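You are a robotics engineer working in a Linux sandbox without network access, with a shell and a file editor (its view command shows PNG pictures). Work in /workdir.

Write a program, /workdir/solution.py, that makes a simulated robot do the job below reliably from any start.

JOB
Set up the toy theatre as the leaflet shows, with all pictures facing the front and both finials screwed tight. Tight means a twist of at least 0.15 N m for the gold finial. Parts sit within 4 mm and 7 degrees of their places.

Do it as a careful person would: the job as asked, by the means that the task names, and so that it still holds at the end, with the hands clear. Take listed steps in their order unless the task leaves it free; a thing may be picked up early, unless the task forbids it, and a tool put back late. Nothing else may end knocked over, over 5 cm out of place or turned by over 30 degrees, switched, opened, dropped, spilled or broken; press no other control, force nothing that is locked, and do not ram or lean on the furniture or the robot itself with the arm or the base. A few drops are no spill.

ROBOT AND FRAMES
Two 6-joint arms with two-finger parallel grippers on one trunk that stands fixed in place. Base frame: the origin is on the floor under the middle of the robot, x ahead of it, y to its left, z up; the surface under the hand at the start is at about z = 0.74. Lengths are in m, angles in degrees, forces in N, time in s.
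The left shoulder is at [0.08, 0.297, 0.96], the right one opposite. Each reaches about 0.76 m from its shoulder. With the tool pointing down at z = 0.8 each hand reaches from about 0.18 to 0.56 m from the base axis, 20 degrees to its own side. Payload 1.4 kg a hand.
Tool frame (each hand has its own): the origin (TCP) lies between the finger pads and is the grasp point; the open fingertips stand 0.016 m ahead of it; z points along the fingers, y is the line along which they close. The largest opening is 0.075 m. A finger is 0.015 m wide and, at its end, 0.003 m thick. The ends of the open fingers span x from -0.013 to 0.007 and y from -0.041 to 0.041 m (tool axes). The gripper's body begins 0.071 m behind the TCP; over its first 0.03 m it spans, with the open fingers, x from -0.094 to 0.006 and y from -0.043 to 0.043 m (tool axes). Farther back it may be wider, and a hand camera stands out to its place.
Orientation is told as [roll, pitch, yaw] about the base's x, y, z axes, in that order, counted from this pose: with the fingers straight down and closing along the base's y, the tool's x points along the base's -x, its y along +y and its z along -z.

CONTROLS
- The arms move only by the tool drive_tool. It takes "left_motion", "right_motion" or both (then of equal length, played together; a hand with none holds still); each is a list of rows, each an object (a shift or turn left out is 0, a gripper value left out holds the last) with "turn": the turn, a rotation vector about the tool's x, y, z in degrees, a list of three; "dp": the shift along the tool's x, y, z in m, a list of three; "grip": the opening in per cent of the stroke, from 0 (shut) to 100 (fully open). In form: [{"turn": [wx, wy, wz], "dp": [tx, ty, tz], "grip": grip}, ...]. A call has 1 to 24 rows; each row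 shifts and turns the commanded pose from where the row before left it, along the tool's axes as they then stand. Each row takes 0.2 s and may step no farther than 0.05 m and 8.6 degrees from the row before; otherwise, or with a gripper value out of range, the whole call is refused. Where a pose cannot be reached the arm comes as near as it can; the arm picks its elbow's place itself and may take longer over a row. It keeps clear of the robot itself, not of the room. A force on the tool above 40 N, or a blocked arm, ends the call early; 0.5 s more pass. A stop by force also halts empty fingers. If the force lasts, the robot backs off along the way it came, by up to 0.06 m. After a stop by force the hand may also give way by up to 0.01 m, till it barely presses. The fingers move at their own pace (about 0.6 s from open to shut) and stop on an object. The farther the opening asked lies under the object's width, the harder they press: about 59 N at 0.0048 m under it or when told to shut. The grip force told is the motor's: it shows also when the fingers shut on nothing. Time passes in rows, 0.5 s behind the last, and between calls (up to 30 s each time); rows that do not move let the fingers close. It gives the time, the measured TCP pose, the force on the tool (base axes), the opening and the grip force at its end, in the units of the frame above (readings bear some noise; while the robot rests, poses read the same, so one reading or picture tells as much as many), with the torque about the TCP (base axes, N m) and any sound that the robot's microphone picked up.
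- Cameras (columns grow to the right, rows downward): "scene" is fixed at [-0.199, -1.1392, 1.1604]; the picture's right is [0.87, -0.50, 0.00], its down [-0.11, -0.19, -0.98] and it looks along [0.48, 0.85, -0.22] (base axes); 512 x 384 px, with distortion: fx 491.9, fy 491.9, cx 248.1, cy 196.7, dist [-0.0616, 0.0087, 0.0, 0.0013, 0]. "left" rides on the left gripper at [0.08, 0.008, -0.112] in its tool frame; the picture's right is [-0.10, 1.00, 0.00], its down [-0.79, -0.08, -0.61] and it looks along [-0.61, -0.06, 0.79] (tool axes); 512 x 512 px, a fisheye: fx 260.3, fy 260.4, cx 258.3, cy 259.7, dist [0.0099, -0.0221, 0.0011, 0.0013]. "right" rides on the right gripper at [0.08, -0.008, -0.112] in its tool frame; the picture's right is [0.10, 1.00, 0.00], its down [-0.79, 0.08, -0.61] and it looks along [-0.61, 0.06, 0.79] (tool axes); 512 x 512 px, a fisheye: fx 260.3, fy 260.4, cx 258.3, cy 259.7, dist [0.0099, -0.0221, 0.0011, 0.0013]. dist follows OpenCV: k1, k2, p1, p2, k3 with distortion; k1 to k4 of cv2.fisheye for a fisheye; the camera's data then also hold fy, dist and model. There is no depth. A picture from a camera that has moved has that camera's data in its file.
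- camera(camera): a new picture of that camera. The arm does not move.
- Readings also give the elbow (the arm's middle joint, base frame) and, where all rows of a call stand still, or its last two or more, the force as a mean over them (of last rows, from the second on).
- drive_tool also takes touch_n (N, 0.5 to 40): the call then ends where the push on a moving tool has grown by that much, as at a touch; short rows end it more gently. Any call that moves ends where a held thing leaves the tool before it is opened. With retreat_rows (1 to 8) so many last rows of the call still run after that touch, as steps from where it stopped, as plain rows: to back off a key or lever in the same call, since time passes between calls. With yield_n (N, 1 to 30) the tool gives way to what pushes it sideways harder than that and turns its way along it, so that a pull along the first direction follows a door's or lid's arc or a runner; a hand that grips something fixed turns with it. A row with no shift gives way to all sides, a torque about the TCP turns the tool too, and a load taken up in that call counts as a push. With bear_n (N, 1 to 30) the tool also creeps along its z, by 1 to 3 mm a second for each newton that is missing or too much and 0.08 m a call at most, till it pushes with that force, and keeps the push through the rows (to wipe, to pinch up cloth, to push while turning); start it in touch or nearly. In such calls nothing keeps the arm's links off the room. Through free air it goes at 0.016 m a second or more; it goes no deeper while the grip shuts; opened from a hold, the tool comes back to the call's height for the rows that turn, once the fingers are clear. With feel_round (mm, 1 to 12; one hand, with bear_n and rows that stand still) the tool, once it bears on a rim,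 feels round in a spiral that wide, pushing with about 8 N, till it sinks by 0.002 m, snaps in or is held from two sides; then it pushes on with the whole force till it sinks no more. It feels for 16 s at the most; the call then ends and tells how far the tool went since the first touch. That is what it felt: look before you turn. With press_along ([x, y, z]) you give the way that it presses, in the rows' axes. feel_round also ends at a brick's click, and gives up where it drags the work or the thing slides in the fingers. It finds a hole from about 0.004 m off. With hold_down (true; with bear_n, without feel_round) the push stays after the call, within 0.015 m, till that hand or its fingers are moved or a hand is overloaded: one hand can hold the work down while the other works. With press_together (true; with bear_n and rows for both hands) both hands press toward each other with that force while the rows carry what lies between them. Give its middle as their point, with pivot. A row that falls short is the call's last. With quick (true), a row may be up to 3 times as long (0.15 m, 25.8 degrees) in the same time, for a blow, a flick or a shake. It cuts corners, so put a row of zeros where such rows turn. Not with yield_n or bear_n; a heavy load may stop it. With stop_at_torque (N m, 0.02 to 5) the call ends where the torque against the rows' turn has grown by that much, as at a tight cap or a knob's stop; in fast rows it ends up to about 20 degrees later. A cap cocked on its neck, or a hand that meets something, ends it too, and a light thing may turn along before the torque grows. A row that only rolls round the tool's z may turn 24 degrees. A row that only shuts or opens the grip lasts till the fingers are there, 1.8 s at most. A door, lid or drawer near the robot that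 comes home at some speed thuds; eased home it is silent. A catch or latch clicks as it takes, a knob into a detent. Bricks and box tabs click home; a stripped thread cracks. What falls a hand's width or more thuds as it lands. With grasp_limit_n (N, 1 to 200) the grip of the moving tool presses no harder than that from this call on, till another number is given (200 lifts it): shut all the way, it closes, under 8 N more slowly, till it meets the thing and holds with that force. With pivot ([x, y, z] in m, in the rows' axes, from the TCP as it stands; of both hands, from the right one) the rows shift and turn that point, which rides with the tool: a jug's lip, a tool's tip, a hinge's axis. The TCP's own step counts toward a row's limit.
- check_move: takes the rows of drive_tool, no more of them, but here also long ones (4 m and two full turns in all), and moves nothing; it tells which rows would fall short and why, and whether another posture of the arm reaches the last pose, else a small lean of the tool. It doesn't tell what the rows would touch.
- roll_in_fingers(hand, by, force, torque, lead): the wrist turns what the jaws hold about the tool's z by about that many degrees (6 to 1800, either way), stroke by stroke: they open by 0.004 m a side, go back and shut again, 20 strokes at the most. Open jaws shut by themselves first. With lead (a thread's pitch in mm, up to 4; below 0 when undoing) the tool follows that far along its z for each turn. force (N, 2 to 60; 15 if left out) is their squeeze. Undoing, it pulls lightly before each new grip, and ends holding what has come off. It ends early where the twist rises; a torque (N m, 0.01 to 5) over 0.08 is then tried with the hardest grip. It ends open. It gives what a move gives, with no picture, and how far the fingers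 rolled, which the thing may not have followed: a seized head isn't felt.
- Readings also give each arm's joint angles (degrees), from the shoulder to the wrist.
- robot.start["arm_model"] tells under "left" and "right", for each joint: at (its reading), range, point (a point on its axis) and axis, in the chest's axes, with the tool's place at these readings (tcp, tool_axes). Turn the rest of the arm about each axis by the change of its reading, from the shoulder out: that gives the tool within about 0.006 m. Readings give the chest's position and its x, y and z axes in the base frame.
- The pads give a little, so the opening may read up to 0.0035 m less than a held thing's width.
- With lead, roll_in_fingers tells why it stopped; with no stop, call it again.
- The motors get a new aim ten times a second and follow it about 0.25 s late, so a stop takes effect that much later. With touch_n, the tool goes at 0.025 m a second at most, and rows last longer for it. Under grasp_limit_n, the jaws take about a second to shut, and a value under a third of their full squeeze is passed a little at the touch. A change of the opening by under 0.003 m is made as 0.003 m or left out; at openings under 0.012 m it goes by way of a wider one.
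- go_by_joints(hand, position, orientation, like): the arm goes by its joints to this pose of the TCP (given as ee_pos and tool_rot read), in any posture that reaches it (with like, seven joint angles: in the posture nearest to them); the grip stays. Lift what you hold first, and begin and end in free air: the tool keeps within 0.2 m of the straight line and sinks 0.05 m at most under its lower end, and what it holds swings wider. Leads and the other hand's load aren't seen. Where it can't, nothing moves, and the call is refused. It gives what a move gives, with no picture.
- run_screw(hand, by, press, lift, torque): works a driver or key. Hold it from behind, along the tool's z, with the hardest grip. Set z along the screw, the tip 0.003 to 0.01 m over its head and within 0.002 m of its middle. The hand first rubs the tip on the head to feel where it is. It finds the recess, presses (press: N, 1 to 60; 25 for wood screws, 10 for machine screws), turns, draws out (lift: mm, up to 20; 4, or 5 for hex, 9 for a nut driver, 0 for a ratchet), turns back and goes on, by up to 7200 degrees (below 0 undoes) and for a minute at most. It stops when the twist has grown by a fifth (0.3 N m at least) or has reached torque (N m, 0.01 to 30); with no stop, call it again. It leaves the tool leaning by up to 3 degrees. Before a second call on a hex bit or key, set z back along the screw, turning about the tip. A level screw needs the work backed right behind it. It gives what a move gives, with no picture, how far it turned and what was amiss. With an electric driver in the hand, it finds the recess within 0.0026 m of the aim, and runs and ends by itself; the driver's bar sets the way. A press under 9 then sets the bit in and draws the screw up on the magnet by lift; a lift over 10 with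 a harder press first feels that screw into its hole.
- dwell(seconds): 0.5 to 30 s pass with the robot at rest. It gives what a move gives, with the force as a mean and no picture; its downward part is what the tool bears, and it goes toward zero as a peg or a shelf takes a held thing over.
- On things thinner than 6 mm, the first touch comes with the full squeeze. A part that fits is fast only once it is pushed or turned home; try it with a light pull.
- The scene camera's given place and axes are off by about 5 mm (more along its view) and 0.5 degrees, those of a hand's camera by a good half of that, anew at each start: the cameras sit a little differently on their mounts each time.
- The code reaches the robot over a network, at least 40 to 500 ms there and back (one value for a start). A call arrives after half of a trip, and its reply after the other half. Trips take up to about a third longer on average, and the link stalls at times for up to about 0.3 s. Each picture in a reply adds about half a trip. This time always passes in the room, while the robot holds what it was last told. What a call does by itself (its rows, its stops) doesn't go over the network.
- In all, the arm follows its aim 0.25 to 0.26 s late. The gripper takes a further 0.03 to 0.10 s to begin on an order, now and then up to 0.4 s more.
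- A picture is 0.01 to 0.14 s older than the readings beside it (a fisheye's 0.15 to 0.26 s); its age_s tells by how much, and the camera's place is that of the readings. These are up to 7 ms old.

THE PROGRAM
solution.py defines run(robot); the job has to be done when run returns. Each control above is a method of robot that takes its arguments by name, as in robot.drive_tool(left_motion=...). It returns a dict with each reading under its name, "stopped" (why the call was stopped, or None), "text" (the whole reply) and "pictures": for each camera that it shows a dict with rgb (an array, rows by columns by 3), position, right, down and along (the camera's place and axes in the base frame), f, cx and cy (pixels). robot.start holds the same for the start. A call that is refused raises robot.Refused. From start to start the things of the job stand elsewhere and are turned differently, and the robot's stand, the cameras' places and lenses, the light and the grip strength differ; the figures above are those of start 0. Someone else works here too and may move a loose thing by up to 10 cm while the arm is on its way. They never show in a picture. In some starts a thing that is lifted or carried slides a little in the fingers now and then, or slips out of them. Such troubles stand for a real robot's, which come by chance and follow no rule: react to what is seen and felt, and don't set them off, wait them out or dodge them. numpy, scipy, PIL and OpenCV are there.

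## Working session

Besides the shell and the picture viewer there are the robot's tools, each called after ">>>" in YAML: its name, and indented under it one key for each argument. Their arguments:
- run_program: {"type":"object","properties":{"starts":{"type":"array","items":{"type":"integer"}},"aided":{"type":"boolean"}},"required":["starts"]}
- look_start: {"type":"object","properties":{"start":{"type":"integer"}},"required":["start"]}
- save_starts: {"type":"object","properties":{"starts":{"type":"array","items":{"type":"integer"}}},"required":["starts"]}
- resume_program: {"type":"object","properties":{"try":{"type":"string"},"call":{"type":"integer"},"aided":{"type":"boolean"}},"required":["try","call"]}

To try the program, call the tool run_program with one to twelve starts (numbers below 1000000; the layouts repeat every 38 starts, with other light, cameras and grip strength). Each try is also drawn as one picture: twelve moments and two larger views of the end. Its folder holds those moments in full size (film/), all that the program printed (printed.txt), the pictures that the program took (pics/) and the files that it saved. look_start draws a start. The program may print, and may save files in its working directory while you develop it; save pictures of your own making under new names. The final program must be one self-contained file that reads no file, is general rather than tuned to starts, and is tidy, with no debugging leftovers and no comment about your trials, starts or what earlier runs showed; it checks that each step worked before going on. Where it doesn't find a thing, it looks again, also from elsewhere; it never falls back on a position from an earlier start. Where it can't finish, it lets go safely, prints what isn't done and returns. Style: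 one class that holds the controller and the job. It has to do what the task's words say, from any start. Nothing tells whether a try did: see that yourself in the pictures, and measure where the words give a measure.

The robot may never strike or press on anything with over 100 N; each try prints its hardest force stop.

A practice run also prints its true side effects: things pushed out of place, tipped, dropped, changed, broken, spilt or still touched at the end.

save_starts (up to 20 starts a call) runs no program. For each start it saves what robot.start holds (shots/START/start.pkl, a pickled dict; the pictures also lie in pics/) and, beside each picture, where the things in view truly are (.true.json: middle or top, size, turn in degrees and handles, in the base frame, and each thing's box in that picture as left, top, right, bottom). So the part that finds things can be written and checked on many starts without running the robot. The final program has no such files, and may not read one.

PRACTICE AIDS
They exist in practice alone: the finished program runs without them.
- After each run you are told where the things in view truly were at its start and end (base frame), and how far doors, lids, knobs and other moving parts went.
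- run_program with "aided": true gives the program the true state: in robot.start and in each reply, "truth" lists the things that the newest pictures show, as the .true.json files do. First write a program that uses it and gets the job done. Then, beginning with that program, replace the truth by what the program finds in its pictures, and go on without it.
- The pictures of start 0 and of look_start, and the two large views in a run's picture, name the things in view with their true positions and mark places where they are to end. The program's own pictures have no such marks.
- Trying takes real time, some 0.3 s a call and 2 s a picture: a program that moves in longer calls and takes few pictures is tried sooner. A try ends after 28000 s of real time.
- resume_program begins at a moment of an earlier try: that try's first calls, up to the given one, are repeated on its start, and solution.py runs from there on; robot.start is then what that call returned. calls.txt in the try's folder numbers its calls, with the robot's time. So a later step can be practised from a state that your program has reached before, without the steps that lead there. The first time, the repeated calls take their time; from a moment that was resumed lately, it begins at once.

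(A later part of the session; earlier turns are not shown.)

```bash
cd /workdir/dev; cat plan.py find.py harness.py off.py replay.py; cat ../build.py; cat ../tmp/lg.sh
```

```text
from find import *


# ---------------------------------------------------------------- grips

PAD = MM * np.array([(-3, 14.5), (4, 14.5), (-7, 8), (3, 8), (-12, 1), (2, 1), (-14, -6), (0, -6)])  # tool x, z
EDGE_HOLDS = {  # where a cutout that lies flat has parallel edges: closing axis, width, middle (y, z)
    'flower bank': [(2, 29, (0, 14.5)), (2, 26, (-55, 23))], 'creature': [(1, 43, (0, 26)), (1, 51, (0, 5))],
    'pine tree': [(1, 12, (0, 22)), (1, 45, (0, 29))], 'oak tree': [(1, 15, (0, 40)), (1, 68, (0, 78))],
    'tower': [(1, 28, (0, 45)), (1, 28, (0, 80))], 'mountain': [(2, 41, (56, 30)), (2, 61, (8, 30))], 'night sky': [],
}


def holds_of(part):
    """Where the part has parallel faces (mm): closing axis, width, middles, and how far past these the fingertips may go."""
    def line(x, y, zs):
        return [(x, y, z) for z in zs]

    if part.kind == 'cutout':
        face = part.model.skin[part.model.skin[:, 0] < -1.9 * MM] * (0, 1, 1)
        face = face[np.argsort(-cKDTree(face).query_ball_point(face, 8 * MM, return_length=True), kind='stable')]
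        return [(0, 4, face[thin_out(face, 0.006 + part.model.radius / 8)] / MM, (9,))] + [
            (axis, width, [(0, *middle)], (1.5,)) for axis, width, middle in EDGE_HOLDS[part.name]]
    if part.kind == 'post':
        inward, heights = -np.sign(part.place[1, 3]), (24, 50, 80, 110, 130)
        return [(0, 16, line(0, 0, heights), (2.5, 5.5, 11)), (1, 16, line(0, 0, heights), (2.5,)),
                (1, 27.5, line(0, 5.7 * inward, (26,)), (2.5, 5.5, 11)), (1, 23, line(0, 3.5 * inward, (58,)), (2.5, 5.5, 11)),
                (1, 40.6, line(0, 12.3 * inward, (133,)), (2.5, 5.5, 11))]
    if part.kind == 'arch':
        ys = (-75, -45, -20, 0, 20, 45, 75)
        return [(0, 24, [(-2, y, 4) for y in ys], (4, 9)), (0, 4, [(-12, y, 21 - abs(y) / 5) for y in ys[2:5]], (7,)),
                (2, 8, [(3, y, 4) for y in ys], (8,))]
    return [(0, 24, [(0, 0, 6)], (4,))]


def make_grips(part):
    """All poses of the tool, in the part's axes, in which it can hold the part, with their widths and costs."""
    tree, found = cKDTree(part.model.skin), []
    angles = np.arange(0, 360, 15)[:, None] * DEG
    for axis, width, middles, depths in holds_of(part):
        across = np.eye(3)[axis]
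        axes = spin(angles * across) @ np.roll(np.eye(3), axis - 1, 0)
        axes = np.concatenate([axes, axes * (-1, -1, 1)])
        if part.kind == 'finial':
            axes = (spin(angles[:12] * Z)[:, None] @ axes).reshape(-1, 3, 3)
        tools = np.concatenate([pose((np.array(middles)[:, None] + (depth - 16) * axes[:, :, 2]) * MM, axes).reshape(-1, 4, 4)
                                for depth in depths])
        pads = [np.insert(PAD, 1, side * width * MM / 2, 1) for side in (1, -1)]
        touch = np.sort([(tree.query(apply(tools, pad), distance_upper_bound=2.3 * MM)[0] < 1).mean(1) for pad in pads], 0)
        touch = 0.6 * touch[0] + 0.4 * touch[1]
        some = np.flatnonzero(touch > (0.45 if width == 4 else 0))
        balls = gripper_balls((width + 5) * MM)
        some = some[(tree.query(apply(tools[some], balls[:, :3]), distance_upper_bound=0.04)[0] > balls[:, 3]
                     + np.where(balls[:, 2] < -0.055, 5 * MM, 0)).all(1)]
        found.append((tools[some], np.full(len(some), width * MM), touch[some]))
    tools, widths, touch = (np.concatenate(each) for each in zip(*found))
    lever = length((tools[:, :3, 3] - part.model.middle) * (1, 1, 0.3))
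    return Thing(poses=tools, widths=widths, costs=1.5 * (1 - touch) ** 2 + (lever / 0.075) ** 2)


def shortlist(hand, grips, costs, most):
    """The cheapest of the hand's grips that differ from each other, as holds."""
    order = np.argsort(costs)[:np.isfinite(costs).sum()]
    tools = grips.poses[order]
    order = order[thin_out(np.c_[tools[:, :3, 3] / 0.04, 1.5 * tools[:, :3, 2], tools[:, :3, 1]], 1)]
    return [Thing(hand=hand, index=k, pose=grips.poses[k], width=grips.widths[k]) for k in order[:most]]


def way_out(tools):
    """The direction in which open fingers leave these poses: backward and upward, without brushing what is between them."""
    return unit(0.7 * (Z - tools[..., :3, 1] * tools[..., 2:3, 1]) - tools[..., :3, 2])


def grip_costs(hand, part, grips, place, room, slack, skew=np.eye(4)):
    """What each grip costs with the part at this place, with the fingers opened by the slack on either side.

    The cost is infinite where the arm can't reach the grip, leave it and lift it, or has no room to."""
    tools = place @ skew @ grips.poses
    costs = np.full(len(tools), np.inf)
    near = np.flatnonzero((to_joints(hand, tools)[1] > -8 * DEG) & (tools[:, 2, 2] < 0.3))
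    itself = cKDTree(apply(place, part.model.skin))
    for width in np.unique(grips.widths[near]):
        some = near[grips.widths[near] == width]
        out = way_out(tools[some])
        stops = np.array([shifted(tools[some], shift) for shift in (0, 0.016 * out, 0.04 * out, 0.025 * Z)])
        joints, spare = joints_for(hand, stops)
        spare, gaps, parting = spare.min(0), np.full(len(some), 1.0), np.zeros(len(some))
        gripper = gripper_balls(min(width + 2 * slack, 0.075))
        for k in range(len(stops)):
            free = np.flatnonzero((spare > 2 * DEG) & (gaps > 2.5 * MM))
            middles, radii = arm_balls(hand, joints[k, free], stops[k, free], gripper)
            gaps[free] = np.minimum(gaps[free], gaps_in(room, middles, radii, 4 * MM))
            if k < 3:
                parting[free] = (itself.query(middles, distance_upper_bound=0.06)[0] - radii).min(1)
                gaps[free] *= parting[free] > 0.5 * MM
        costs[some] = np.where((spare > 2 * DEG) & (gaps > 2.5 * MM), grips.costs[some] + 2.5 * np.exp(-spare / (6 * DEG))
                               + 3 * np.exp(-np.maximum(gaps, 0) / (4 * MM)) + 0.6 * (parting < 0.01), np.inf)
    return costs


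def holds_agree(first, second, model):
    """Whether each gripper, opened, can come straight to its hold on the model while the other has its own."""
    for still, moving in ((first, second), (second, first)):
        shut, opened = gripper_balls(still.width), gripper_balls(min(moving.width + 0.02, 0.075))
        middles = apply(moving.pose @ pose(-np.arange(0, 0.05, 0.015)[:, None] * Z), opened[:, :3])
        if gaps_between(middles, opened[:, 3], (apply(still.pose, shut[:, :3])[None], shut[:, 3])).min() < 0.01:
            return False
        if (cKDTree(model.skin).query(middles[1:], distance_upper_bound=0.04)[0] < opened[:, 3]).any():
            return False
    return True
from arm import *


# ---------------------------------------------------------------- searching pictures

def likeness(colours, paints):
    """How much the colours look like these paints, from 0 to 1; shade and sheen count less than hue."""
    miss, tones = tone(colours) - TONES[paints], TONES[paints]
    vivid, ray = length(tones[..., :2]), unit(tones[..., :2] + 1e-6)
    paler = np.sum(miss[..., :2] * ray, -1) / (0.05 + 0.22 * vivid)
    other = (miss[..., 0] * ray[..., 1] - miss[..., 1] * ray[..., 0]) / (0.05 + 0.07 * vivid)
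    return (1 + (paler ** 2 + other ** 2 + (miss[..., 2] / 0.35) ** 2) / 6) ** -3 * (paints != PAINT['unknown'])


def resting(model, up):
    """The model's pose with this side up, its middle over the origin and its lowest point at height 0."""
    axes = Rotation.align_vectors([Z], [up])[0].as_matrix()
    skin = model.skin @ axes.T
    return pose(-np.r_[(axes @ model.middle)[:2], skin[:, 2].min()], axes)


def stencil(model, rest):
    """Points that are seen from above on the resting model, their paints, and points on the floor around it."""
    skin = apply(rest, model.skin)
    pitch = max(2 * MM, np.sqrt(np.prod(np.ptp(skin, axis=0)[:2]) / 160))
    low, high = skin.min(0) - 3 * pitch, skin.max(0) + 3 * pitch
    grid = np.mgrid[low[0]:high[0]:pitch, low[1]:high[1]:pitch, 0:1].reshape(3, -1).T
    rays = unit(grid - 2 * Z)
    face, depth = cast(2 * Z, rays, apply(rest, model.faces))
    apart = cKDTree(skin[:, :2]).query(grid[:, :2])[0]
    rim = grid[(face < 0) & (apart > 5 * MM) & (apart < 5 * MM + 1.2 * pitch)]
    return (2 * Z + rays * depth[:, None])[face >= 0], model.paints[face[face >= 0]], rim[::len(rim) // 40 + 1]


def backdrop(view, nodes):
    """The view at half size: its colours, how well the known things explain them, and the points of these that it shows."""
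    grid = np.mgrid[0:view.rgb.shape[0]:2, 0:view.rgb.shape[1]:2].transpose(1, 2, 0)[..., ::-1] + 0.0
    colours = view.rgb[::2, ::2]
    _, behind, depths = (each.reshape(grid.shape[:2]) for each in look_along(view, grid.reshape(-1, 2), nodes))
    explained = np.max([likeness(colours, np.roll(behind, step, axis)) for step in (-1, 1) for axis in (0, 1)], 0)
    return Thing(view=view, colours=colours, explained=explained,
                 floors=world(view.eye)[:3, 3] + to_rays(view, grid) * depths[..., None],
                 clear=in_picture(view, grid) & (behind != PAINT['hand']) & (depths < 0.55))


def suggest(back, model, ups, turns, most):
    """Poses at which the model, lying on the known things, would explain colours that these don't explain."""
    view, floors, origin = back.view, back.floors, world(back.view.eye)[:3, 3]
    own = np.unique(model.paints)
    evidence = np.stack([(likeness(back.colours, paint) - back.explained) * back.clear for paint in own] + [0.0 * back.clear])
    evidence[own.size] = -np.maximum(evidence[np.flatnonzero(own != PAINT['board'])].max(0), 0)
    evidence = ndimage.gaussian_filter(evidence, (0, 0.8, 0.8))
    evidence[:, [0, -1]] = evidence[:, :, [0, -1]] = 0
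    scored = []
    for up in ups:
        rest = resting(model, up)
        points, paints, rim = stencil(model, rest)
        layers = np.r_[np.searchsorted(own, paints), np.full(len(rim), own.size)]
        weights = np.r_[np.full(len(points), 1 / len(points)), np.full(len(rim), 0.8 / len(rim))]
        main = np.bincount(layers[:len(points)], paints != PAINT['board']).argmax()
        anchors = points[layers[:len(points)] == main]
        anchors = anchors[len(anchors) // 8::len(anchors) // 4 + 1]
        pitch = max(3 * MM, model.radius / 16)
        seeds = floors[(evidence[main] > 0.25) & (floors[..., 2] < TABLE_HEIGHT + 0.035)]
        seeds = seeds[thin_out(seeds[:, :2], pitch)][:, None]
        seeds = seeds + (origin - seeds) * anchors[:, 2:] / (origin[2] - seeds[..., 2:])
        for turn in turns if len(seeds) else ():
            middles = (seeds - anchors @ spin(turn * Z).T).reshape(-1, 3)
            poses = pose(middles[thin_out(middles, pitch)], spin(turn * Z))
            cells = to_pixels(view, apply(inverse(world(view.eye)) @ poses, np.r_[points, rim])) / 2
            cells = np.clip(np.round(cells).astype(int), 0, np.array(floors.shape[1::-1]) - 1)
            scores = evidence[layers, cells[..., 1], cells[..., 0]] @ weights
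            scored += [(scores[k], id(up), poses[k] @ rest) for k in np.argsort(-scores)[:4] if scores[k] > 0.1]
    chosen = []
    for score, kind, place in sorted(scored, key=lambda each: -each[0]):
        if len(chosen) < most and not any(kind == other and alike(model, place, taken, 0.5) for _, other, taken in chosen):
            chosen.append((score, kind, place))
    return [(score, place) for score, _, place in chosen]


def alike(model, first, second, within):
    """Whether the model fills the same space at two poses, within this share of its size."""
    apart = cKDTree(apply(first, model.skin)).query(apply(second, model.skin[::8]))[0]
    return np.percentile(apart, 95) < within * (0.3 * model.radius + 0.015)


def agreement(views, nodes, node):
    """How much of the node the pictures should show, and how well the colours match its paints at each spot."""
    seen, matches = [], [np.zeros(1)]
    for view in views:
        pixels = project(view, apply(world(node), node.model.skin[::3]))
        pixels = pixels[thin_out(pixels, 3)]
        inside = pixels[in_picture(view, pixels)]
        owners, paints, _ = look_along(view, inside, nodes)
        own = (owners == [each is node for each in nodes].index(True)) & (paints != PAINT['unknown'])
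        seen.append(own.sum() / len(pixels))
        if own.any():
            matches.append(likeness(sample(view.rgb, inside[None, own])[0], paints[own]))
    return max(seen), np.concatenate(matches)


def weigh(views, nodes, model, place):
    """Fits the model to the views from this place on: how well it shows there (about 1 at best), and its pose then."""
    trial = frame('trial', None, place, model)
    for shift, turn, rounds in ((6, 8, 3), (2, 4, 2)):
        result = fit(views, nodes + [trial], [trial], [(trial, spread_about(trial, shift, turn))], rounds)
        count, share = result.count['trial'], result.share['trial']
        if share < 0.2:
            return 0.0, trial.pose
    seen, colours = agreement(views, nodes + [trial], trial)
    sunk = max(0, TABLE_HEIGHT - apply(trial.pose, model.skin)[:, 2].min())
    return share * count / (count + 8) + 0.6 * colours.mean() - 0.5 * max(0, 0.5 - seen) - 25 * sunk, trial.pose


def sightings(backs, nodes, guide, ups):
    """The different poses at which the views seem to show the guide, with their scores."""
    views, turns = [back.view for back in backs], np.arange(0, 360, 10) * DEG
    guesses = [(*guess, back.view) for back in backs for guess in suggest(back, guide, ups, turns, 6)]
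    found = []
    for worth, place, view in sorted(guesses, key=lambda each: -each[0])[:24]:
        sight = world(view.eye)[:3, 3] - apply(place, guide.middle)
        for raised in (place, shifted(place, 0.016 * sight / sight[2]))[:2 if worth > 0.3 else 1]:
            if not any(score > 1 and alike(guide, raised, taken, 0.15) for score, taken in found):
                found.append(weigh(views, nodes, guide, raised))
    found.sort(key=lambda each: -each[0])
    return [(score, place) for k, (score, place) in enumerate(found)
            if score > 0.4 and not any(alike(guide, place, taken, 0.1) for _, taken in found[:k])]


def readings_of(views, nodes, part, place):
    """The scores and the poses of the likeliest ways in which the part can be turned at this place."""
    def colours(trial):
        return np.sum(np.minimum(agreement(views, nodes + [trial], trial)[1], 0.45) - 0.15)

    trials = [frame('trial', None, place @ mixup, part.model) for mixup in part.mixups]
    return [weigh(views, nodes, part.model, trial.pose) for trial in sorted(trials, key=colours)[-3:]]


def clash(first, first_place, second, second_place):
    """Whether two parts would fill the same space."""
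    apart = cKDTree(apply(first_place, first.model.skin)).query(apply(second_place, second.model.skin))[0]
    return (apart < 4 * MM).sum() > 0.3 * min(len(first.model.skin), len(second.model.skin))
# development only: logs, overlays and checkpoints round the builder
import pickle as _pk, time as _time, os as _os, traceback as _tb
np.set_printoptions(precision=1, suppress=True, linewidth=200)
_K = np.r_[[1e3] * 3, [1 / DEG] * 3]
_log = None
def say(*a):
    global _log
    _log = _log or open('log.txt', 'w'); print(*a, file=_log, flush=True)
def _overlay(view, nodes, wanted):
    im = cv2.resize(np.clip(255 * (view.rgb.clip(0) / 255) ** 0.85, 0, 255).astype(np.uint8), None, fx=2, fy=2, interpolation=cv2.INTER_CUBIC)
    m = outlines(view, nodes, wanted)
    if len(m.owner):
        st, me = find_steps(m, 3); f = ((abs(st) < 1.2) & (me > 0.15)).any(1)
        for p, g in zip(m.pixels, f):
            c = ((p + 0.5) * 2 - 0.5) * 16; cv2.circle(im, (int(c[0]), int(c[1])), 12, (0, 255, 0) if g else (255, 0, 255), -1, cv2.LINE_AA, 4)
    return im[..., ::-1]
class Spy:
    def __init__(s, robot): s.r = robot; s.start = robot.start; s.Refused = getattr(robot, 'Refused', Exception); s.n = 0; s.t = 0; s.calls = []
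    def __getattr__(s, name):
        def f(**kw):
            r = getattr(s.r, name)(**kw); s.n += 1; s.t = r.get('time', s.t)
            s.calls.append((s.n, name, kw, {k: v for k, v in r.items() if k not in ('pictures', 'text')}))
            extra = [l for l in r['text'].split('\n') if l and not l.startswith(('left_', 'right_', 'chest', 'time', 'left joints', 'right joints'))] if name != 'camera' else []
            if r['stopped'] or extra: say(f'   #{s.n} {name} !', r['stopped'], extra)
            return r
        return f
class Dev(TheatreBuilder):
    depth = 0; QUIET = ('other', 'nodes', 'call', 'room', 'balls', 'body', 'view_of', 'snap', 'keep', 'drive', 'route', 'align', 'look', 'misses', 'goal_costs', 'source_costs', 'meeting', 'watch', 'above', 'glide', 'doubt', 'standoff', 'withdraw', 'close_in', 'let_go')
    def __init__(s, robot):
        super().__init__(Spy(robot)); s.lessons = []; _os.makedirs('ov', exist_ok=True)
    def align(s, views, loose=(), *a, **kw):
        before = [v.hand.tool.pose for v in views] + [s.stage.pose] + [n.pose for n, _ in loose]; t = _time.time()
        r = super().align(views, loose, *a, **kw)
        after = [v.hand.tool.pose for v in views] + [s.stage.pose] + [n.pose for n, _ in loose]
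        say('  ' * s.depth + f'#{s.robot.n} align', 'ok' if r.good else 'BAD', f'{_time.time()-t:.1f}s', [(c, round(float(x), 2)) for c, x in r.by_view], {k: (r.count[k], round(x, 2)) for k, x in r.share.items() if k != 'board'},
            *[f'{n}{twist_to(x, y) * _K}' for n, x, y in zip([v.hand.name[0] for v in views] + ['st'] + ['pt'] * 9, before, after) if n != 'st' or np.abs(twist_to(x, y) * _K).max() > 0.25])
        for k, v in enumerate(views):
            n = s.robot.n - len(views) + 1 + k
            cv2.imwrite(f'ov/{n:03d}_{v.hand.name}.jpg', _overlay(v, s.nodes(), [x for x in s.nodes() if x is not s.table]))
            root = np.eye(6)
            s.lessons.append(dict(n=n, hand=v.hand.name, good=r.good, joints=v.hand.joints, read=v.hand.read, tool=v.hand.tool.pose, before=before[k], eye=v.hand.eye.pose, opening=v.hand.opening, held=v.hand.held and v.hand.held.name,
                                  poses={x.name: world(x) for x in s.nodes() + v.blinds}, by_view=r.by_view[k]))
        return r
    def watch(s, part, *a, **kw):
        r = super().watch(part, *a, **kw); m = s.misses(part) * 1e3
        seen, col = agreement(r.views, s.nodes(), part)
        say('  ' * s.depth + f'      seen {seen:.2f} col {col.mean():.2f}', *(('miss', m.ravel(), 'tilt', spin_of((inverse(world(s.stage) @ part.place) @ world(part))[:3, :3]) / DEG) if np.abs(m).max() < 45 else ()))
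        return r
    def glide(s, hand, aim, step, **kw):
        d = (aim - hand.aim)[:3, 3]; r0 = hand.read; r = super().glide(hand, aim, step, **kw)
        if _tb.extract_stack()[-2].name != 'move': say('  ' * s.depth + f'#{s.robot.n} glide', d * 1e3, 'went', (hand.read - r0)[:3, 3] * 1e3, 'lead', (hand.aim - hand.read)[:3, 3] * 1e3, 'F', hand.force)
        return r
    def install(s, part):
        s.checkpoint(part.name); return TheatreBuilder.install(s, part)
    def checkpoint(s, tag):
        _pk.dump({k: v for k, v in vars(s).items() if k not in ('robot', 'lessons')}, open(f'state_{s.robot.n:03d}.pkl', 'wb')); say(f'== checkpoint {s.robot.n} {tag} t={s.robot.t}')
def _short(x):
    if isinstance(x, Thing): return getattr(x, 'name', 'thing')
    if isinstance(x, np.ndarray): return str(x[:3, 3] * 1e3) if x.shape == (4, 4) else str(x) if x.size < 7 else 'array'
    if isinstance(x, (list, tuple)): return '[' + ','.join(_short(y) for y in x[:4]) + ']'
    return f'{x:.4g}' if isinstance(x, float) else str(x)
def _wrap(name):
    def f(s, *a, **kw):
        t = _time.time(); big = name not in ('move', 'set_opening', 'travel')
        if big: say('  ' * s.depth + f'#{s.robot.n} > {name}', *map(_short, a))
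        s.depth += 1
        try: r = getattr(TheatreBuilder, name)(s, *a, **kw)
        finally: s.depth -= 1
        more = ''
        if not big: h = a[0]; more = f'F{h.force} w{h.opening*1e3:.1f}' + (f' err{np.r_[(h.tool.pose[:3,3]-a[1][:3,3])*1e3, spin_of(h.tool.pose[:3,:3]@a[1][:3,:3].T)/DEG]}' if name != 'set_opening' else '')
        say('  ' * s.depth + f'#{s.robot.n} < {name}', *(() if big else map(_short, a)), '->', _short(r), f'{_time.time()-t:.1f}s', more); return r
    return f
for _n, _f in list(vars(TheatreBuilder).items()):
    if callable(_f) and not _n.startswith('_') and _n not in Dev.QUIET and _n not in vars(Dev): setattr(Dev, _n, _wrap(_n))
def run(robot):
    t = _time.time()
    if 'RESUME' in globals():
        d = Dev.__new__(Dev); d.robot = Spy(robot); d.lessons = []; _os.makedirs('ov', exist_ok=True); restore(d, '/workdir/runs/' + RESUME)
    else: d = Dev(robot)
    try: dev_main(d)
    except Exception: say(_tb.format_exc()); print(_tb.format_exc().strip().split('\n')[-1])
    finally:
        _pk.dump((d.lessons, d.robot.calls), open('record.pkl', 'wb')); d.checkpoint('end'); print(f'real {_time.time()-t:.0f}s')
def restore(d, path):
    vars(d).update(_pk.load(open(path, 'rb'))); d.depth = 0; d.robot.n = int(path[-7:-4])
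import sys,pickle,glob,time; sys.path.insert(0,'/workdir/dev')
from job import *
import job
np.set_printoptions(precision=1,suppress=True,linewidth=200)
def state(path):
    if not path.endswith('.pkl'): path=sorted(glob.glob(f'/workdir/runs/{path}/state_*.pkl'))[-1]
    else: path='/workdir/runs/'+path
    d=TheatreBuilder.__new__(TheatreBuilder); vars(d).update(pickle.load(open(path,'rb'))); d.P={p.name:p for p in d.parts}; return d
def put(h,T,opening=None):
    h.joints=joints_for(h,T)[0]; h.tool.pose=true_tool(h,h.joints); h.read=h.aim=to_links(h,h.joints).tool
    if opening is not None:
        h.opening=opening
        for f,s in zip(h.fingers,(1,-1)): f.pose=pose(s*opening/2*Y)
def hold(d,p,H):
    p.parent,p.pose=H.hand.tool,inverse(H.pose); H.hand.held=p; H.hand.width=H.width; put(H.hand,H.hand.tool.pose,H.width)
def fake_travel(d):
    def travel(h,g):
        ok=d.route(h,g) is not None
        if ok: put(h,g)
        else: print('   no route')
        return ok
    d.travel=travel
import sys,pickle,glob,json,os; sys.path.insert(0,'/workdir/dev')
from job import *
from PIL import Image
_parts={p.name:p for p in make_parts()}
MODELS={**{n:p.model for n,p in _parts.items()},'board':board_model(),'stage':stage_model(),'table':table_model()}
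for h in('left','right'):
    MODELS[h+' hand']=palm_model()
    for k in(1,-1): MODELS[f'{h} finger {k}']=finger_model(k)
def lessons(run):
    return pickle.load(open(f'{run}/record.pkl','rb'))[0]
def pic_of(run,n,hand):
    L=[l for l in lessons(run) if l['n']>0]; fs=sorted(glob.glob(f'{run}/pics/*.png')); calls=pickle.load(open(f'{run}/record.pkl','rb'))[1]
    cams=[c[0] for c in calls if c[1]=='camera']; fs=[f for f in fs if not os.path.basename(f).startswith('000')]
    f=fs[cams.index(n)]; assert hand in f,(f,hand)
    p=json.load(open(f[:-4]+'.json')); p['rgb']=np.array(Image.open(f).convert('RGB')); return p
def rebuild(run,l):
    p=pic_of(run,l['n'],l['hand']); ns={n:frame(n,None,P,MODELS[n]) for n,P in l['poses'].items()}
    bl=[n for k,n in ns.items() if 'hand' in k or 'finger' in k]; nodes=[n for n in ns.values() if not any(n is b for b in bl)]
    return make_view(p,frame('eye',None,l['tool']@l['eye']),bl),nodes
import sys,re
def body(n): return re.sub(r'^from (see|kit|arm|find|plan|job) import \*\n+','',open(f'/workdir/dev/{n}.py').read(),flags=re.M).strip('\n')
import os
src='\n\n\n'.join(body(n) for n in('see','kit','arm','find','plan','job') if os.path.exists(f'/workdir/dev/{n}.py'))+'\n'
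if len(sys.argv)>1:
    main=open(sys.argv[1]).read() if os.path.isfile(sys.argv[1]) else 'def dev_main(d): d.build()\n'
    src+='\n\n'+open('/workdir/dev/harness.py').read()+main
open('/workdir/solution.py','w').write(src); compile(src,'solution.py','exec')
#!/bin/bash
# lg.sh RUN [from-pattern] : compact log
sed -n "/${2:-checkpoint}/,${3:-\$}p" /workdir/runs/$1/log.txt | grep -v '^  File\|^  *[~^][~^]*$\|^    [a-z]' | grep -v '> reach\|< reach\|> grasp\|< grasp\|> plan' | sed 's/-> None //; s/  */ /g; s/\[ /[/g' | cut -c1-${W:-230}
```

```bash
cd /workdir/dev; cat see.py
```

```text
import time
from types import SimpleNamespace as Thing

import cv2
import numpy as np
from scipy import ndimage
from scipy.sparse.csgraph import dijkstra
from scipy.spatial import cKDTree
from scipy.spatial.distance import cdist
from scipy.spatial.transform import Rotation

MM, DEG = 1e-3, np.pi / 180
X, Y, Z = np.eye(3)
TOOL_DOWN = np.diag([-1.0, 1, -1])
TABLE_HEIGHT = 0.74


# ---------------------------------------------------------------- poses

def spin(vectors):
    """The rotation matrices of rotation vectors."""
    vectors = np.asarray(vectors, float)
    if vectors.ndim == 1:
        return cv2.Rodrigues(vectors)[0]
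    return Rotation.from_rotvec(vectors.reshape(-1, 3)).as_matrix().reshape(*vectors.shape, 3)


def spin_of(matrices):
    return Rotation.from_matrix(matrices.reshape(-1, 3, 3)).as_rotvec().reshape(matrices.shape[:-1])


def pose(place=(0, 0, 0), axes=np.eye(3)):
    result = np.zeros((*np.broadcast_shapes(np.shape(place)[:-1], axes.shape[:-2]), 4, 4))
    result[..., :3, :3], result[..., :3, 3], result[..., 3, 3] = axes, place, 1
    return result


def inverse(poses):
    axes = np.swapaxes(poses[..., :3, :3], -1, -2)
    return pose(-(axes @ poses[..., :3, 3:])[..., 0], axes)


def apply(poses, points):
    shift = poses[..., :3, 3] if poses.ndim == 2 else poses[..., None, :3, 3]
    return np.asarray(points, float) @ np.swapaxes(poses[..., :3, :3], -1, -2) + shift


def nudge(poses, twists):
    """The poses shifted and turned in their own axes."""
    return poses @ pose(twists[..., :3], spin(twists[..., 3:]))


def twist_to(poses, goals):
    steps = inverse(poses) @ goals
    return np.concatenate([steps[..., :3, 3], spin_of(steps[..., :3, :3])], -1)


def turned(vectors):
    return pose(axes=spin(vectors))


def shifted(poses, shifts):
    return pose(poses[..., :3, 3] + shifts, poses[..., :3, :3])


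def length(vectors):
    return np.linalg.norm(vectors, axis=-1)


def unit(vectors):
    return vectors / (length(vectors)[..., None] + 1e-12)


def spread(shift, turn):
    """A pose's uncertainty from standard deviations in mm and degrees."""
    return np.diag(np.r_[np.ones(3) * shift * MM, np.ones(3) * turn * DEG])


# ---------------------------------------------------------------- solids

PAINTS = {  # as they look where the board is an even grey of 135
    'unknown': (128, 128, 128), 'table': (185, 160, 126), 'board': (135, 135, 135), 'wood': (197, 147, 103),
    'rack': (91, 64, 38), 'hole': (19, 10, 5), 'ply': (165, 138, 100), 'hand': (36, 33, 31), 'red': (140, 38, 39),
    'gold': (153, 120, 48), 'steel': (120, 118, 115), 'green': (56, 72, 25), 'purple': (43, 27, 59),
    'orange': (120, 61, 9), 'pine': (18, 47, 22), 'teal': (19, 67, 61), 'bark': (39, 18, 7), 'rock': (61, 56, 50),
    'wall': (107, 101, 92), 'dusk': (87, 64, 63), 'night': (35, 36, 72),
}
PAINT = {name: index for index, name in enumerate(PAINTS)}


def triangulate(outline):
    """Index triples that cover a simple polygon."""
    def turn(a, b, c):
        return (b[0] - a[0]) * (c[..., 1] - a[1]) - (b[1] - a[1]) * (c[..., 0] - a[0])
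    left = list(range(len(outline)))
    if cv2.contourArea(outline.astype(np.float32), True) < 0:
        left.reverse()
    triples = []
    while len(left) > 2:
        for k in range(len(left)):
            ear = [left[k - 2], left[k - 1], left[k]]
            a, b, c = outline[ear]
            rest = outline[[i for i in left if i not in ear]].reshape(-1, 2)
            if turn(a, b, c) > 0 and not ((turn(a, b, rest) >= 0) & (turn(b, c, rest) >= 0)
                                          & (turn(c, a, rest) >= 0)).any():
                break
        triples.append(ear)
        left.remove(ear[1])
    return triples


def loft(first, second, paint, caps=None, outline=None, exact=True):
    """A solid between two rings of points (mm); its edges are measured in pictures only if exact."""
    first, second = np.array(first, float) * MM, np.array(second, float) * MM
    count = len(first)
    fan = triangulate(outline) if outline is not None else [(0, k, k + 1) for k in range(1, count - 1)]
    after = np.roll(np.arange(count), -1)
    faces = np.concatenate([first[np.array(fan)], second[np.array(fan)],
                            np.stack([first, first[after], second[after]], 1),
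                            np.stack([first, second[after], second], 1)])
    caps = caps or (paint, paint)
    paints = np.repeat([PAINT[caps[0]], PAINT[caps[1]], PAINT[paint]], [len(fan), len(fan), 2 * count])
    edges = np.concatenate([np.stack(pair, 1) for pair in
                            ((first, first[after]), (second, second[after]), (first, second))])
    return faces, paints, edges if exact else edges[:0]


def prism(outline, axis, low, high, paint, caps=None, exact=True):
    outline = np.array(outline, float).reshape(-1, 2)
    return loft(np.insert(outline, axis, low, 1), np.insert(outline, axis, high, 1), paint, caps, outline, exact)


def box(xs, ys, zs, paint, top=None, exact=True):
    return prism([(xs[0], ys[0]), (xs[1], ys[0]), (xs[1], ys[1]), (xs[0], ys[1])], 2, *zs, paint,
                 (paint, top or paint), exact)


def ring(radius, z, middle=(0, 0), sides=16):
    angles = np.arange(sides) * 2 * np.pi / sides
    return np.c_[middle[0] + radius * np.cos(angles), middle[1] + radius * np.sin(angles), np.full(sides, z)]


def thin_out(points, pitch):
    """Indices that keep one point in each cell of a grid."""
    return np.sort(np.unique(np.round(points / pitch) @ np.pi ** np.arange(points.shape[1]), return_index=True)[1])


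def shape(*solids, pitch=2.5 * MM):
    """Joins solids into a model: faces, points with directions along the edges, and points all over its skin."""
    faces, paints, edges = (np.concatenate(each) for each in zip(*solids))
    counts = np.maximum(1, np.round(length(edges[:, 1] - edges[:, 0]) / pitch)).astype(int)
    share = np.concatenate([(np.arange(n) + 0.5) / n for n in counts] + [[]])[:, None]
    edges = np.repeat(edges, counts, 0)
    points = edges[:, 0] * (1 - share) + edges[:, 1] * share
    areas = length(np.cross(faces[:, 1] - faces[:, 0], faces[:, 2] - faces[:, 0])) / 2
    corners = np.repeat(faces, np.ceil(areas / (1.5 * MM) ** 2).astype(int) * (areas < 0.02), 0)
    mixes = np.random.default_rng(0).dirichlet((1, 1, 1), len(corners))
    skin = np.r_[faces.reshape(-1, 3), points, np.einsum('ni,nij->nj', mixes, corners)]
    middle = (skin.min(0) + skin.max(0)) / 2
    return Thing(faces=faces, paints=paints, points=points, runs=unit(edges[:, 1] - edges[:, 0]),
                 skin=skin[thin_out(skin, 2.5 * MM)], middle=middle, radius=length(skin - middle).max())


def cast(origin, rays, faces):
    """The nearest face (-1: none) and its distance along each ray."""
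    corners = faces - origin
    walls = np.cross(corners, np.roll(corners, -1, 1))
    volume = np.sum(corners[:, 0] * walls[:, 1], 1)
    walls = (walls * np.sign(volume)[:, None, None]).astype(np.float32)
    nearest, depth = np.full(len(rays), -1), np.full(len(rays), 9.0)
    for start in range(0, len(rays), 2000):
        some = rays[start:start + 2000].astype(np.float32)
        inside = (some @ walls[:, 0].T > 0) & (some @ walls[:, 1].T >= 0) & (some @ walls[:, 2].T >= 0)
        ray, face = np.divmod(np.flatnonzero(inside), len(faces))
        far = np.abs(volume[face]) / np.sum(some[ray] * walls[face].sum(1), 1)
        order = np.argsort(-far)
        nearest[start + ray[order]], depth[start + ray[order]] = face[order], far[order]
    return nearest, depth


# ---------------------------------------------------------------- frames and pictures

def frame(name, parent, place, model=None):
    """A node of the scene: its pose in its parent's axes, and what it looks like."""
    return Thing(name=name, parent=parent, pose=place, model=model)


def world(node):
    return node.pose if node.parent is None else world(node.parent) @ node.pose


def attach(node, parent):
    node.parent, node.pose = parent, inverse(world(parent)) @ world(node)


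def frozen(node):
    return frame(node.name, None, world(node), node.model)


def spread_about(node, shift, turn, pivot=None):
    """A node's uncertainty along and about the axes of a pose; if none is given, upright ones in its middle."""
    local = inverse(world(node)) @ (pose(apply(world(node), node.model.middle)) if pivot is None else pivot)
    axes = local[:3, :3]
    return np.block([[axes, np.cross(local[:3, 3], axes.T).T], [0 * axes, axes]]) @ spread(shift, turn)


def tone(rgb):
    """Two hues that shading doesn't change, and the brightness."""
    red, green, blue = np.moveaxis(np.log(np.maximum(rgb, 0) + 12.0), -1, 0)
    return np.stack([red - green, blue - green, 0.2 * (red + green + blue)], -1)


TONES = tone(np.array(list(PAINTS.values()), float))


def make_view(picture, eye, blinds=()):
    """A picture taken from the frame 'eye', with its colours balanced on the grey of the board."""
    view = Thing(eye=eye, blinds=list(blinds), rgb=cv2.GaussianBlur(picture['rgb'].astype(np.float32), (0, 0), 0.6),
                 focal=np.array([picture['f'], picture['fy']]), centre=np.array([picture['cx'], picture['cy']]),
                 lens=np.r_[picture['dist'][3::-1], 1.0])
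    spots = np.mgrid[0.2:0.72:0.015, -0.5:0.5:0.015, TABLE_HEIGHT:1].reshape(3, -1).T
    pixels = project(view, spots)
    colours = sample(view.rgb, pixels[None])[0][in_picture(view, pixels, 20)]
    greys = colours[(colours.max(1) < 1.22 * colours.min(1)) & (colours.min(1) > 70)]
    if len(greys) > 40:
        view.rgb *= 135 / np.median(greys, 0)
    return view


def to_pixels(view, points):
    """Pixels of points given in the camera's axes (fisheye)."""
    radius = np.hypot(points[..., 0], points[..., 1]) + 1e-12
    angle = np.arctan2(radius, points[..., 2])
    return points[..., :2] * (angle * np.polyval(view.lens, angle ** 2) / radius)[..., None] * view.focal + view.centre


def project(view, points):
    return to_pixels(view, apply(inverse(world(view.eye)), points))


def to_rays(view, pixels):
    """World directions of pixels."""
    flat = (pixels - view.centre) / view.focal
    radius = np.linalg.norm(flat, axis=-1, keepdims=True)
    angle = radius
    for _ in range(6):
        angle = radius / np.polyval(view.lens, np.minimum(angle, 1.4) ** 2)
    return np.concatenate([unit(flat) * np.sin(angle), np.cos(angle)], -1) @ world(view.eye)[:3, :3].T


def in_picture(view, pixels, margin=4):
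    return ((pixels > margin) & (pixels < np.array(view.rgb.shape[1::-1]) - 1 - margin)).all(-1) & (
        np.linalg.norm(pixels - view.centre, axis=-1) < 1.08 * view.focal[0] - margin)


def sample(image, pixels):
    pixels = pixels.astype(np.float32)
    return cv2.remap(image, pixels[..., 0], pixels[..., 1], cv2.INTER_CUBIC, borderMode=cv2.BORDER_REPLICATE)


def look_along(view, pixels, nodes):
    """What the model shows at these pixels: the index of the node (-1: none), the paint and the distance."""
    origin, rays = world(view.eye)[:3, 3], to_rays(view, pixels)
    owners, paints, depths = np.full(len(rays), -1), np.full(len(rays), PAINT['unknown']), np.full(len(rays), 9.0)
    for index, node in enumerate(nodes + view.blinds):
        place = world(node)
        middle = apply(place, node.model.middle) - origin
        some = np.flatnonzero(middle @ middle - np.maximum(rays @ middle, 0) ** 2 < node.model.radius ** 2)
        if len(some):
            face, depth = cast(origin, rays[some], apply(place, node.model.faces))
            nearer = depth < depths[some]
            some = some[nearer]
            owners[some], paints[some], depths[some] = index, node.model.paints[face[nearer]], depth[nearer]
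    return owners, paints, depths


def outlines(view, nodes, wanted):
    """The visible points of the wanted nodes' edges at which two different paints meet."""
    found = []
    for node in wanted:
        points = apply(inverse(world(view.eye)) @ world(node), node.model.points)
        runs = node.model.runs @ (inverse(world(view.eye)) @ world(node))[:3, :3].T
        pixels = to_pixels(view, points)
        along = to_pixels(view, points + MM * runs) - pixels
        keep = np.flatnonzero(in_picture(view, pixels) & (np.linalg.norm(along, axis=1) > 0.12))
        found.append((np.full(len(keep), [n is node for n in nodes].index(True)), node.model.points[keep],
                      pixels[keep], unit(along[keep, ::-1] * (1, -1)), np.linalg.norm(points[keep], axis=1)))
    owner, points, pixels, normals, depth = (np.concatenate(each) for each in zip(*found))
    owners, paints, depths = (each.reshape(2, -1) for each in
                              look_along(view, np.r_[pixels - 0.6 * normals, pixels + 0.6 * normals], nodes))
    own = (owners == owner) & (np.abs(depths - depth) < 0.006 + 0.03 * depth)
    hidden = (depths < depth - 0.003) & ~own
    keep = np.flatnonzero(own.any(0) & ~hidden.any(0) & (paints[0] != paints[1]))
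    keep = keep[thin_out(np.c_[pixels[keep] / 2.5, paints[:, keep].T], 1)]
    return Thing(view=view, owner=owner[keep], points=points[keep], pixels=pixels[keep], normals=normals[keep],
                 paints=paints[:, keep], nodes=nodes)


def find_steps(marks, reach, most=5):
    """Searches the picture across each outline point for steps in colour like the expected one."""
    offsets = np.arange(-reach - 2, reach + 2.1, 0.5)
    lines = marks.pixels[:, None] + offsets[:, None] * marks.normals[:, None]
    along = marks.normals[:, None, ::-1] * (1, -1)
    colours = sum(sample(marks.view.rgb, lines + side * along) for side in (-1, 0, 1)) / 3
    light = np.maximum(colours, 0) ** 1.5
    slope = light[:, 4:-2] - light[:, 2:-4]
    slope = np.linalg.norm(slope - 0.6 * slope.mean(-1, keepdims=True), axis=-1)
    before, here, after = slope[:, :-2], slope[:, 1:-1], slope[:, 2:]
    peak = (here > before) & (here >= after)
    places = offsets[4:-4] + 0.25 * peak * (after - before) / (2 * here - before - after + 1e-9)
    tones = tone(colours)
    seen = tones[:, 7:-1] - tones[:, 1:-7]
    expected = (TONES[marks.paints[1]] - TONES[marks.paints[0]])[:, None]
    shaded = expected + np.clip(seen - expected, -0.2, 0.2) * Z
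    size = np.linalg.norm(seen, axis=-1)
    alike = np.clip(np.sum(unit(seen) * unit(shaded), -1), 0, 1) ** 2
    alike[(marks.paints == PAINT['unknown']).any(0)] = 0.5
    enough = np.clip(0.3 * np.linalg.norm(expected, axis=-1), 0.08, 0.3)
    merit = peak * alike * size ** 2 / (size ** 2 + enough ** 2) * in_picture(marks.view, lines[:, 4:-4], 1)
    best = np.argsort(-merit, 1)[:, :most]
    return np.take_along_axis(places, best, 1), np.take_along_axis(merit, best, 1)


def offsets_of(all_marks):
    """How far across its edge each outline point now lies from where it was marked (pixels)."""
    result = []
    for marks in all_marks:
        back = inverse(world(marks.view.eye))
        poses = np.array([back @ world(node) for node in marks.nodes])[marks.owner]
        points = np.einsum('nij,nj->ni', poses[:, :3, :3], marks.points) + poses[:, :3, 3]
        result.append(np.sum((to_pixels(marks.view, points) - marks.pixels) * marks.normals, 1))
    return np.concatenate(result)


def fit(views, nodes, wanted, free, rounds=3):
    """Moves the free frames, given as (node, uncertainty), till the wanted nodes' outlines lie on the pictures' edges.

    Returns for each wanted node the number of its outline points and the share of them that was found."""
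    starts = [node.pose for node, _ in free]
    ends = np.cumsum([doubt.shape[1] for _, doubt in free])

    def place(values):
        for (node, doubt), start, some in zip(free, starts, np.split(values, ends[:-1])):
            node.pose = nudge(start, doubt @ some)

    values, unity = np.zeros(ends[-1]), np.eye(ends[-1])
    chance = np.random.default_rng(0)
    covariance = unity
    for round_ in range(rounds):
        all_marks = [outlines(view, nodes, wanted) for view in views]
        owner = np.concatenate([marks.owner for marks in all_marks])
        found = np.zeros(len(owner), bool)
        if len(owner) == 0:
            break
        slopes = []
        for step in unity:
            place(values + 0.01 * step)
            slopes.append(offsets_of(all_marks) / 0.01)
        slopes = np.array(slopes).T
        doubt = np.linalg.norm(slopes, axis=1) * 0.25 ** round_
        reach = int(np.clip(2.5 * np.percentile(doubt, 85), 3, 45))
        steps, merits = (np.concatenate(each) for each in zip(*(find_steps(marks, reach) for marks in all_marks
                                                                if len(marks.owner))))

        def settle(change, widths):
            for width in widths:
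                misses = steps - (slopes @ change)[:, None]
                weights = merits * np.exp(-0.5 * (misses / width) ** 2)
                total = weights.sum(1)
                trust = total / (total + 0.1) * np.minimum(1, total + 0.3) / (2 * width) ** 2
                normal = slopes.T @ (trust[:, None] * slopes) + unity
                pull = slopes.T @ (trust * np.sum(weights * misses, 1) / (total + 1e-9))
                change = change + np.linalg.solve(normal, pull - values - change)
            return weights.max(1).sum() - np.sum((values + change) ** 2), change, normal, misses

        tries = [(0 * values, reach / 2), (0 * values, 1.5)]
        if round_ == 0 and reach > 4:
            guesses = chance.normal(size=(1500, len(values)))
            some = chance.permutation(len(steps))[:300]
            misses = steps[some] - (guesses @ slopes[some].T)[..., None]
            worth = np.max(merits[some] * np.exp(-0.5 * (misses / (reach / 8 + 1)) ** 2), -1).sum(1)
            tries += [(guess, reach / 8 + 1) for guess in guesses[np.argsort(-worth)[:10]]]
        _, change, normal, misses = max((settle(guess, np.geomspace(width, 0.8, 12)) for guess, width in tries),
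                                        key=lambda each: each[0])
        values, covariance = values + change, np.linalg.inv(normal)
        place(values)
        found = ((np.abs(misses) < 1.2) & (merits > 0.15)).any(1)
    by_view = np.split(found, np.cumsum([len(marks.owner) for marks in all_marks])[:-1])
    mine = {node.name: owner == [n is node for n in nodes].index(True) for node in wanted}
    return Thing(count={name: int(own.sum()) for name, own in mine.items()},
                 share={name: float(found[own].sum() / max(1, own.sum())) for name, own in mine.items()},
                 by_view=[(len(some), some.sum() / max(1, len(some))) for some in by_view],
                 covariance=covariance, values=values)
```

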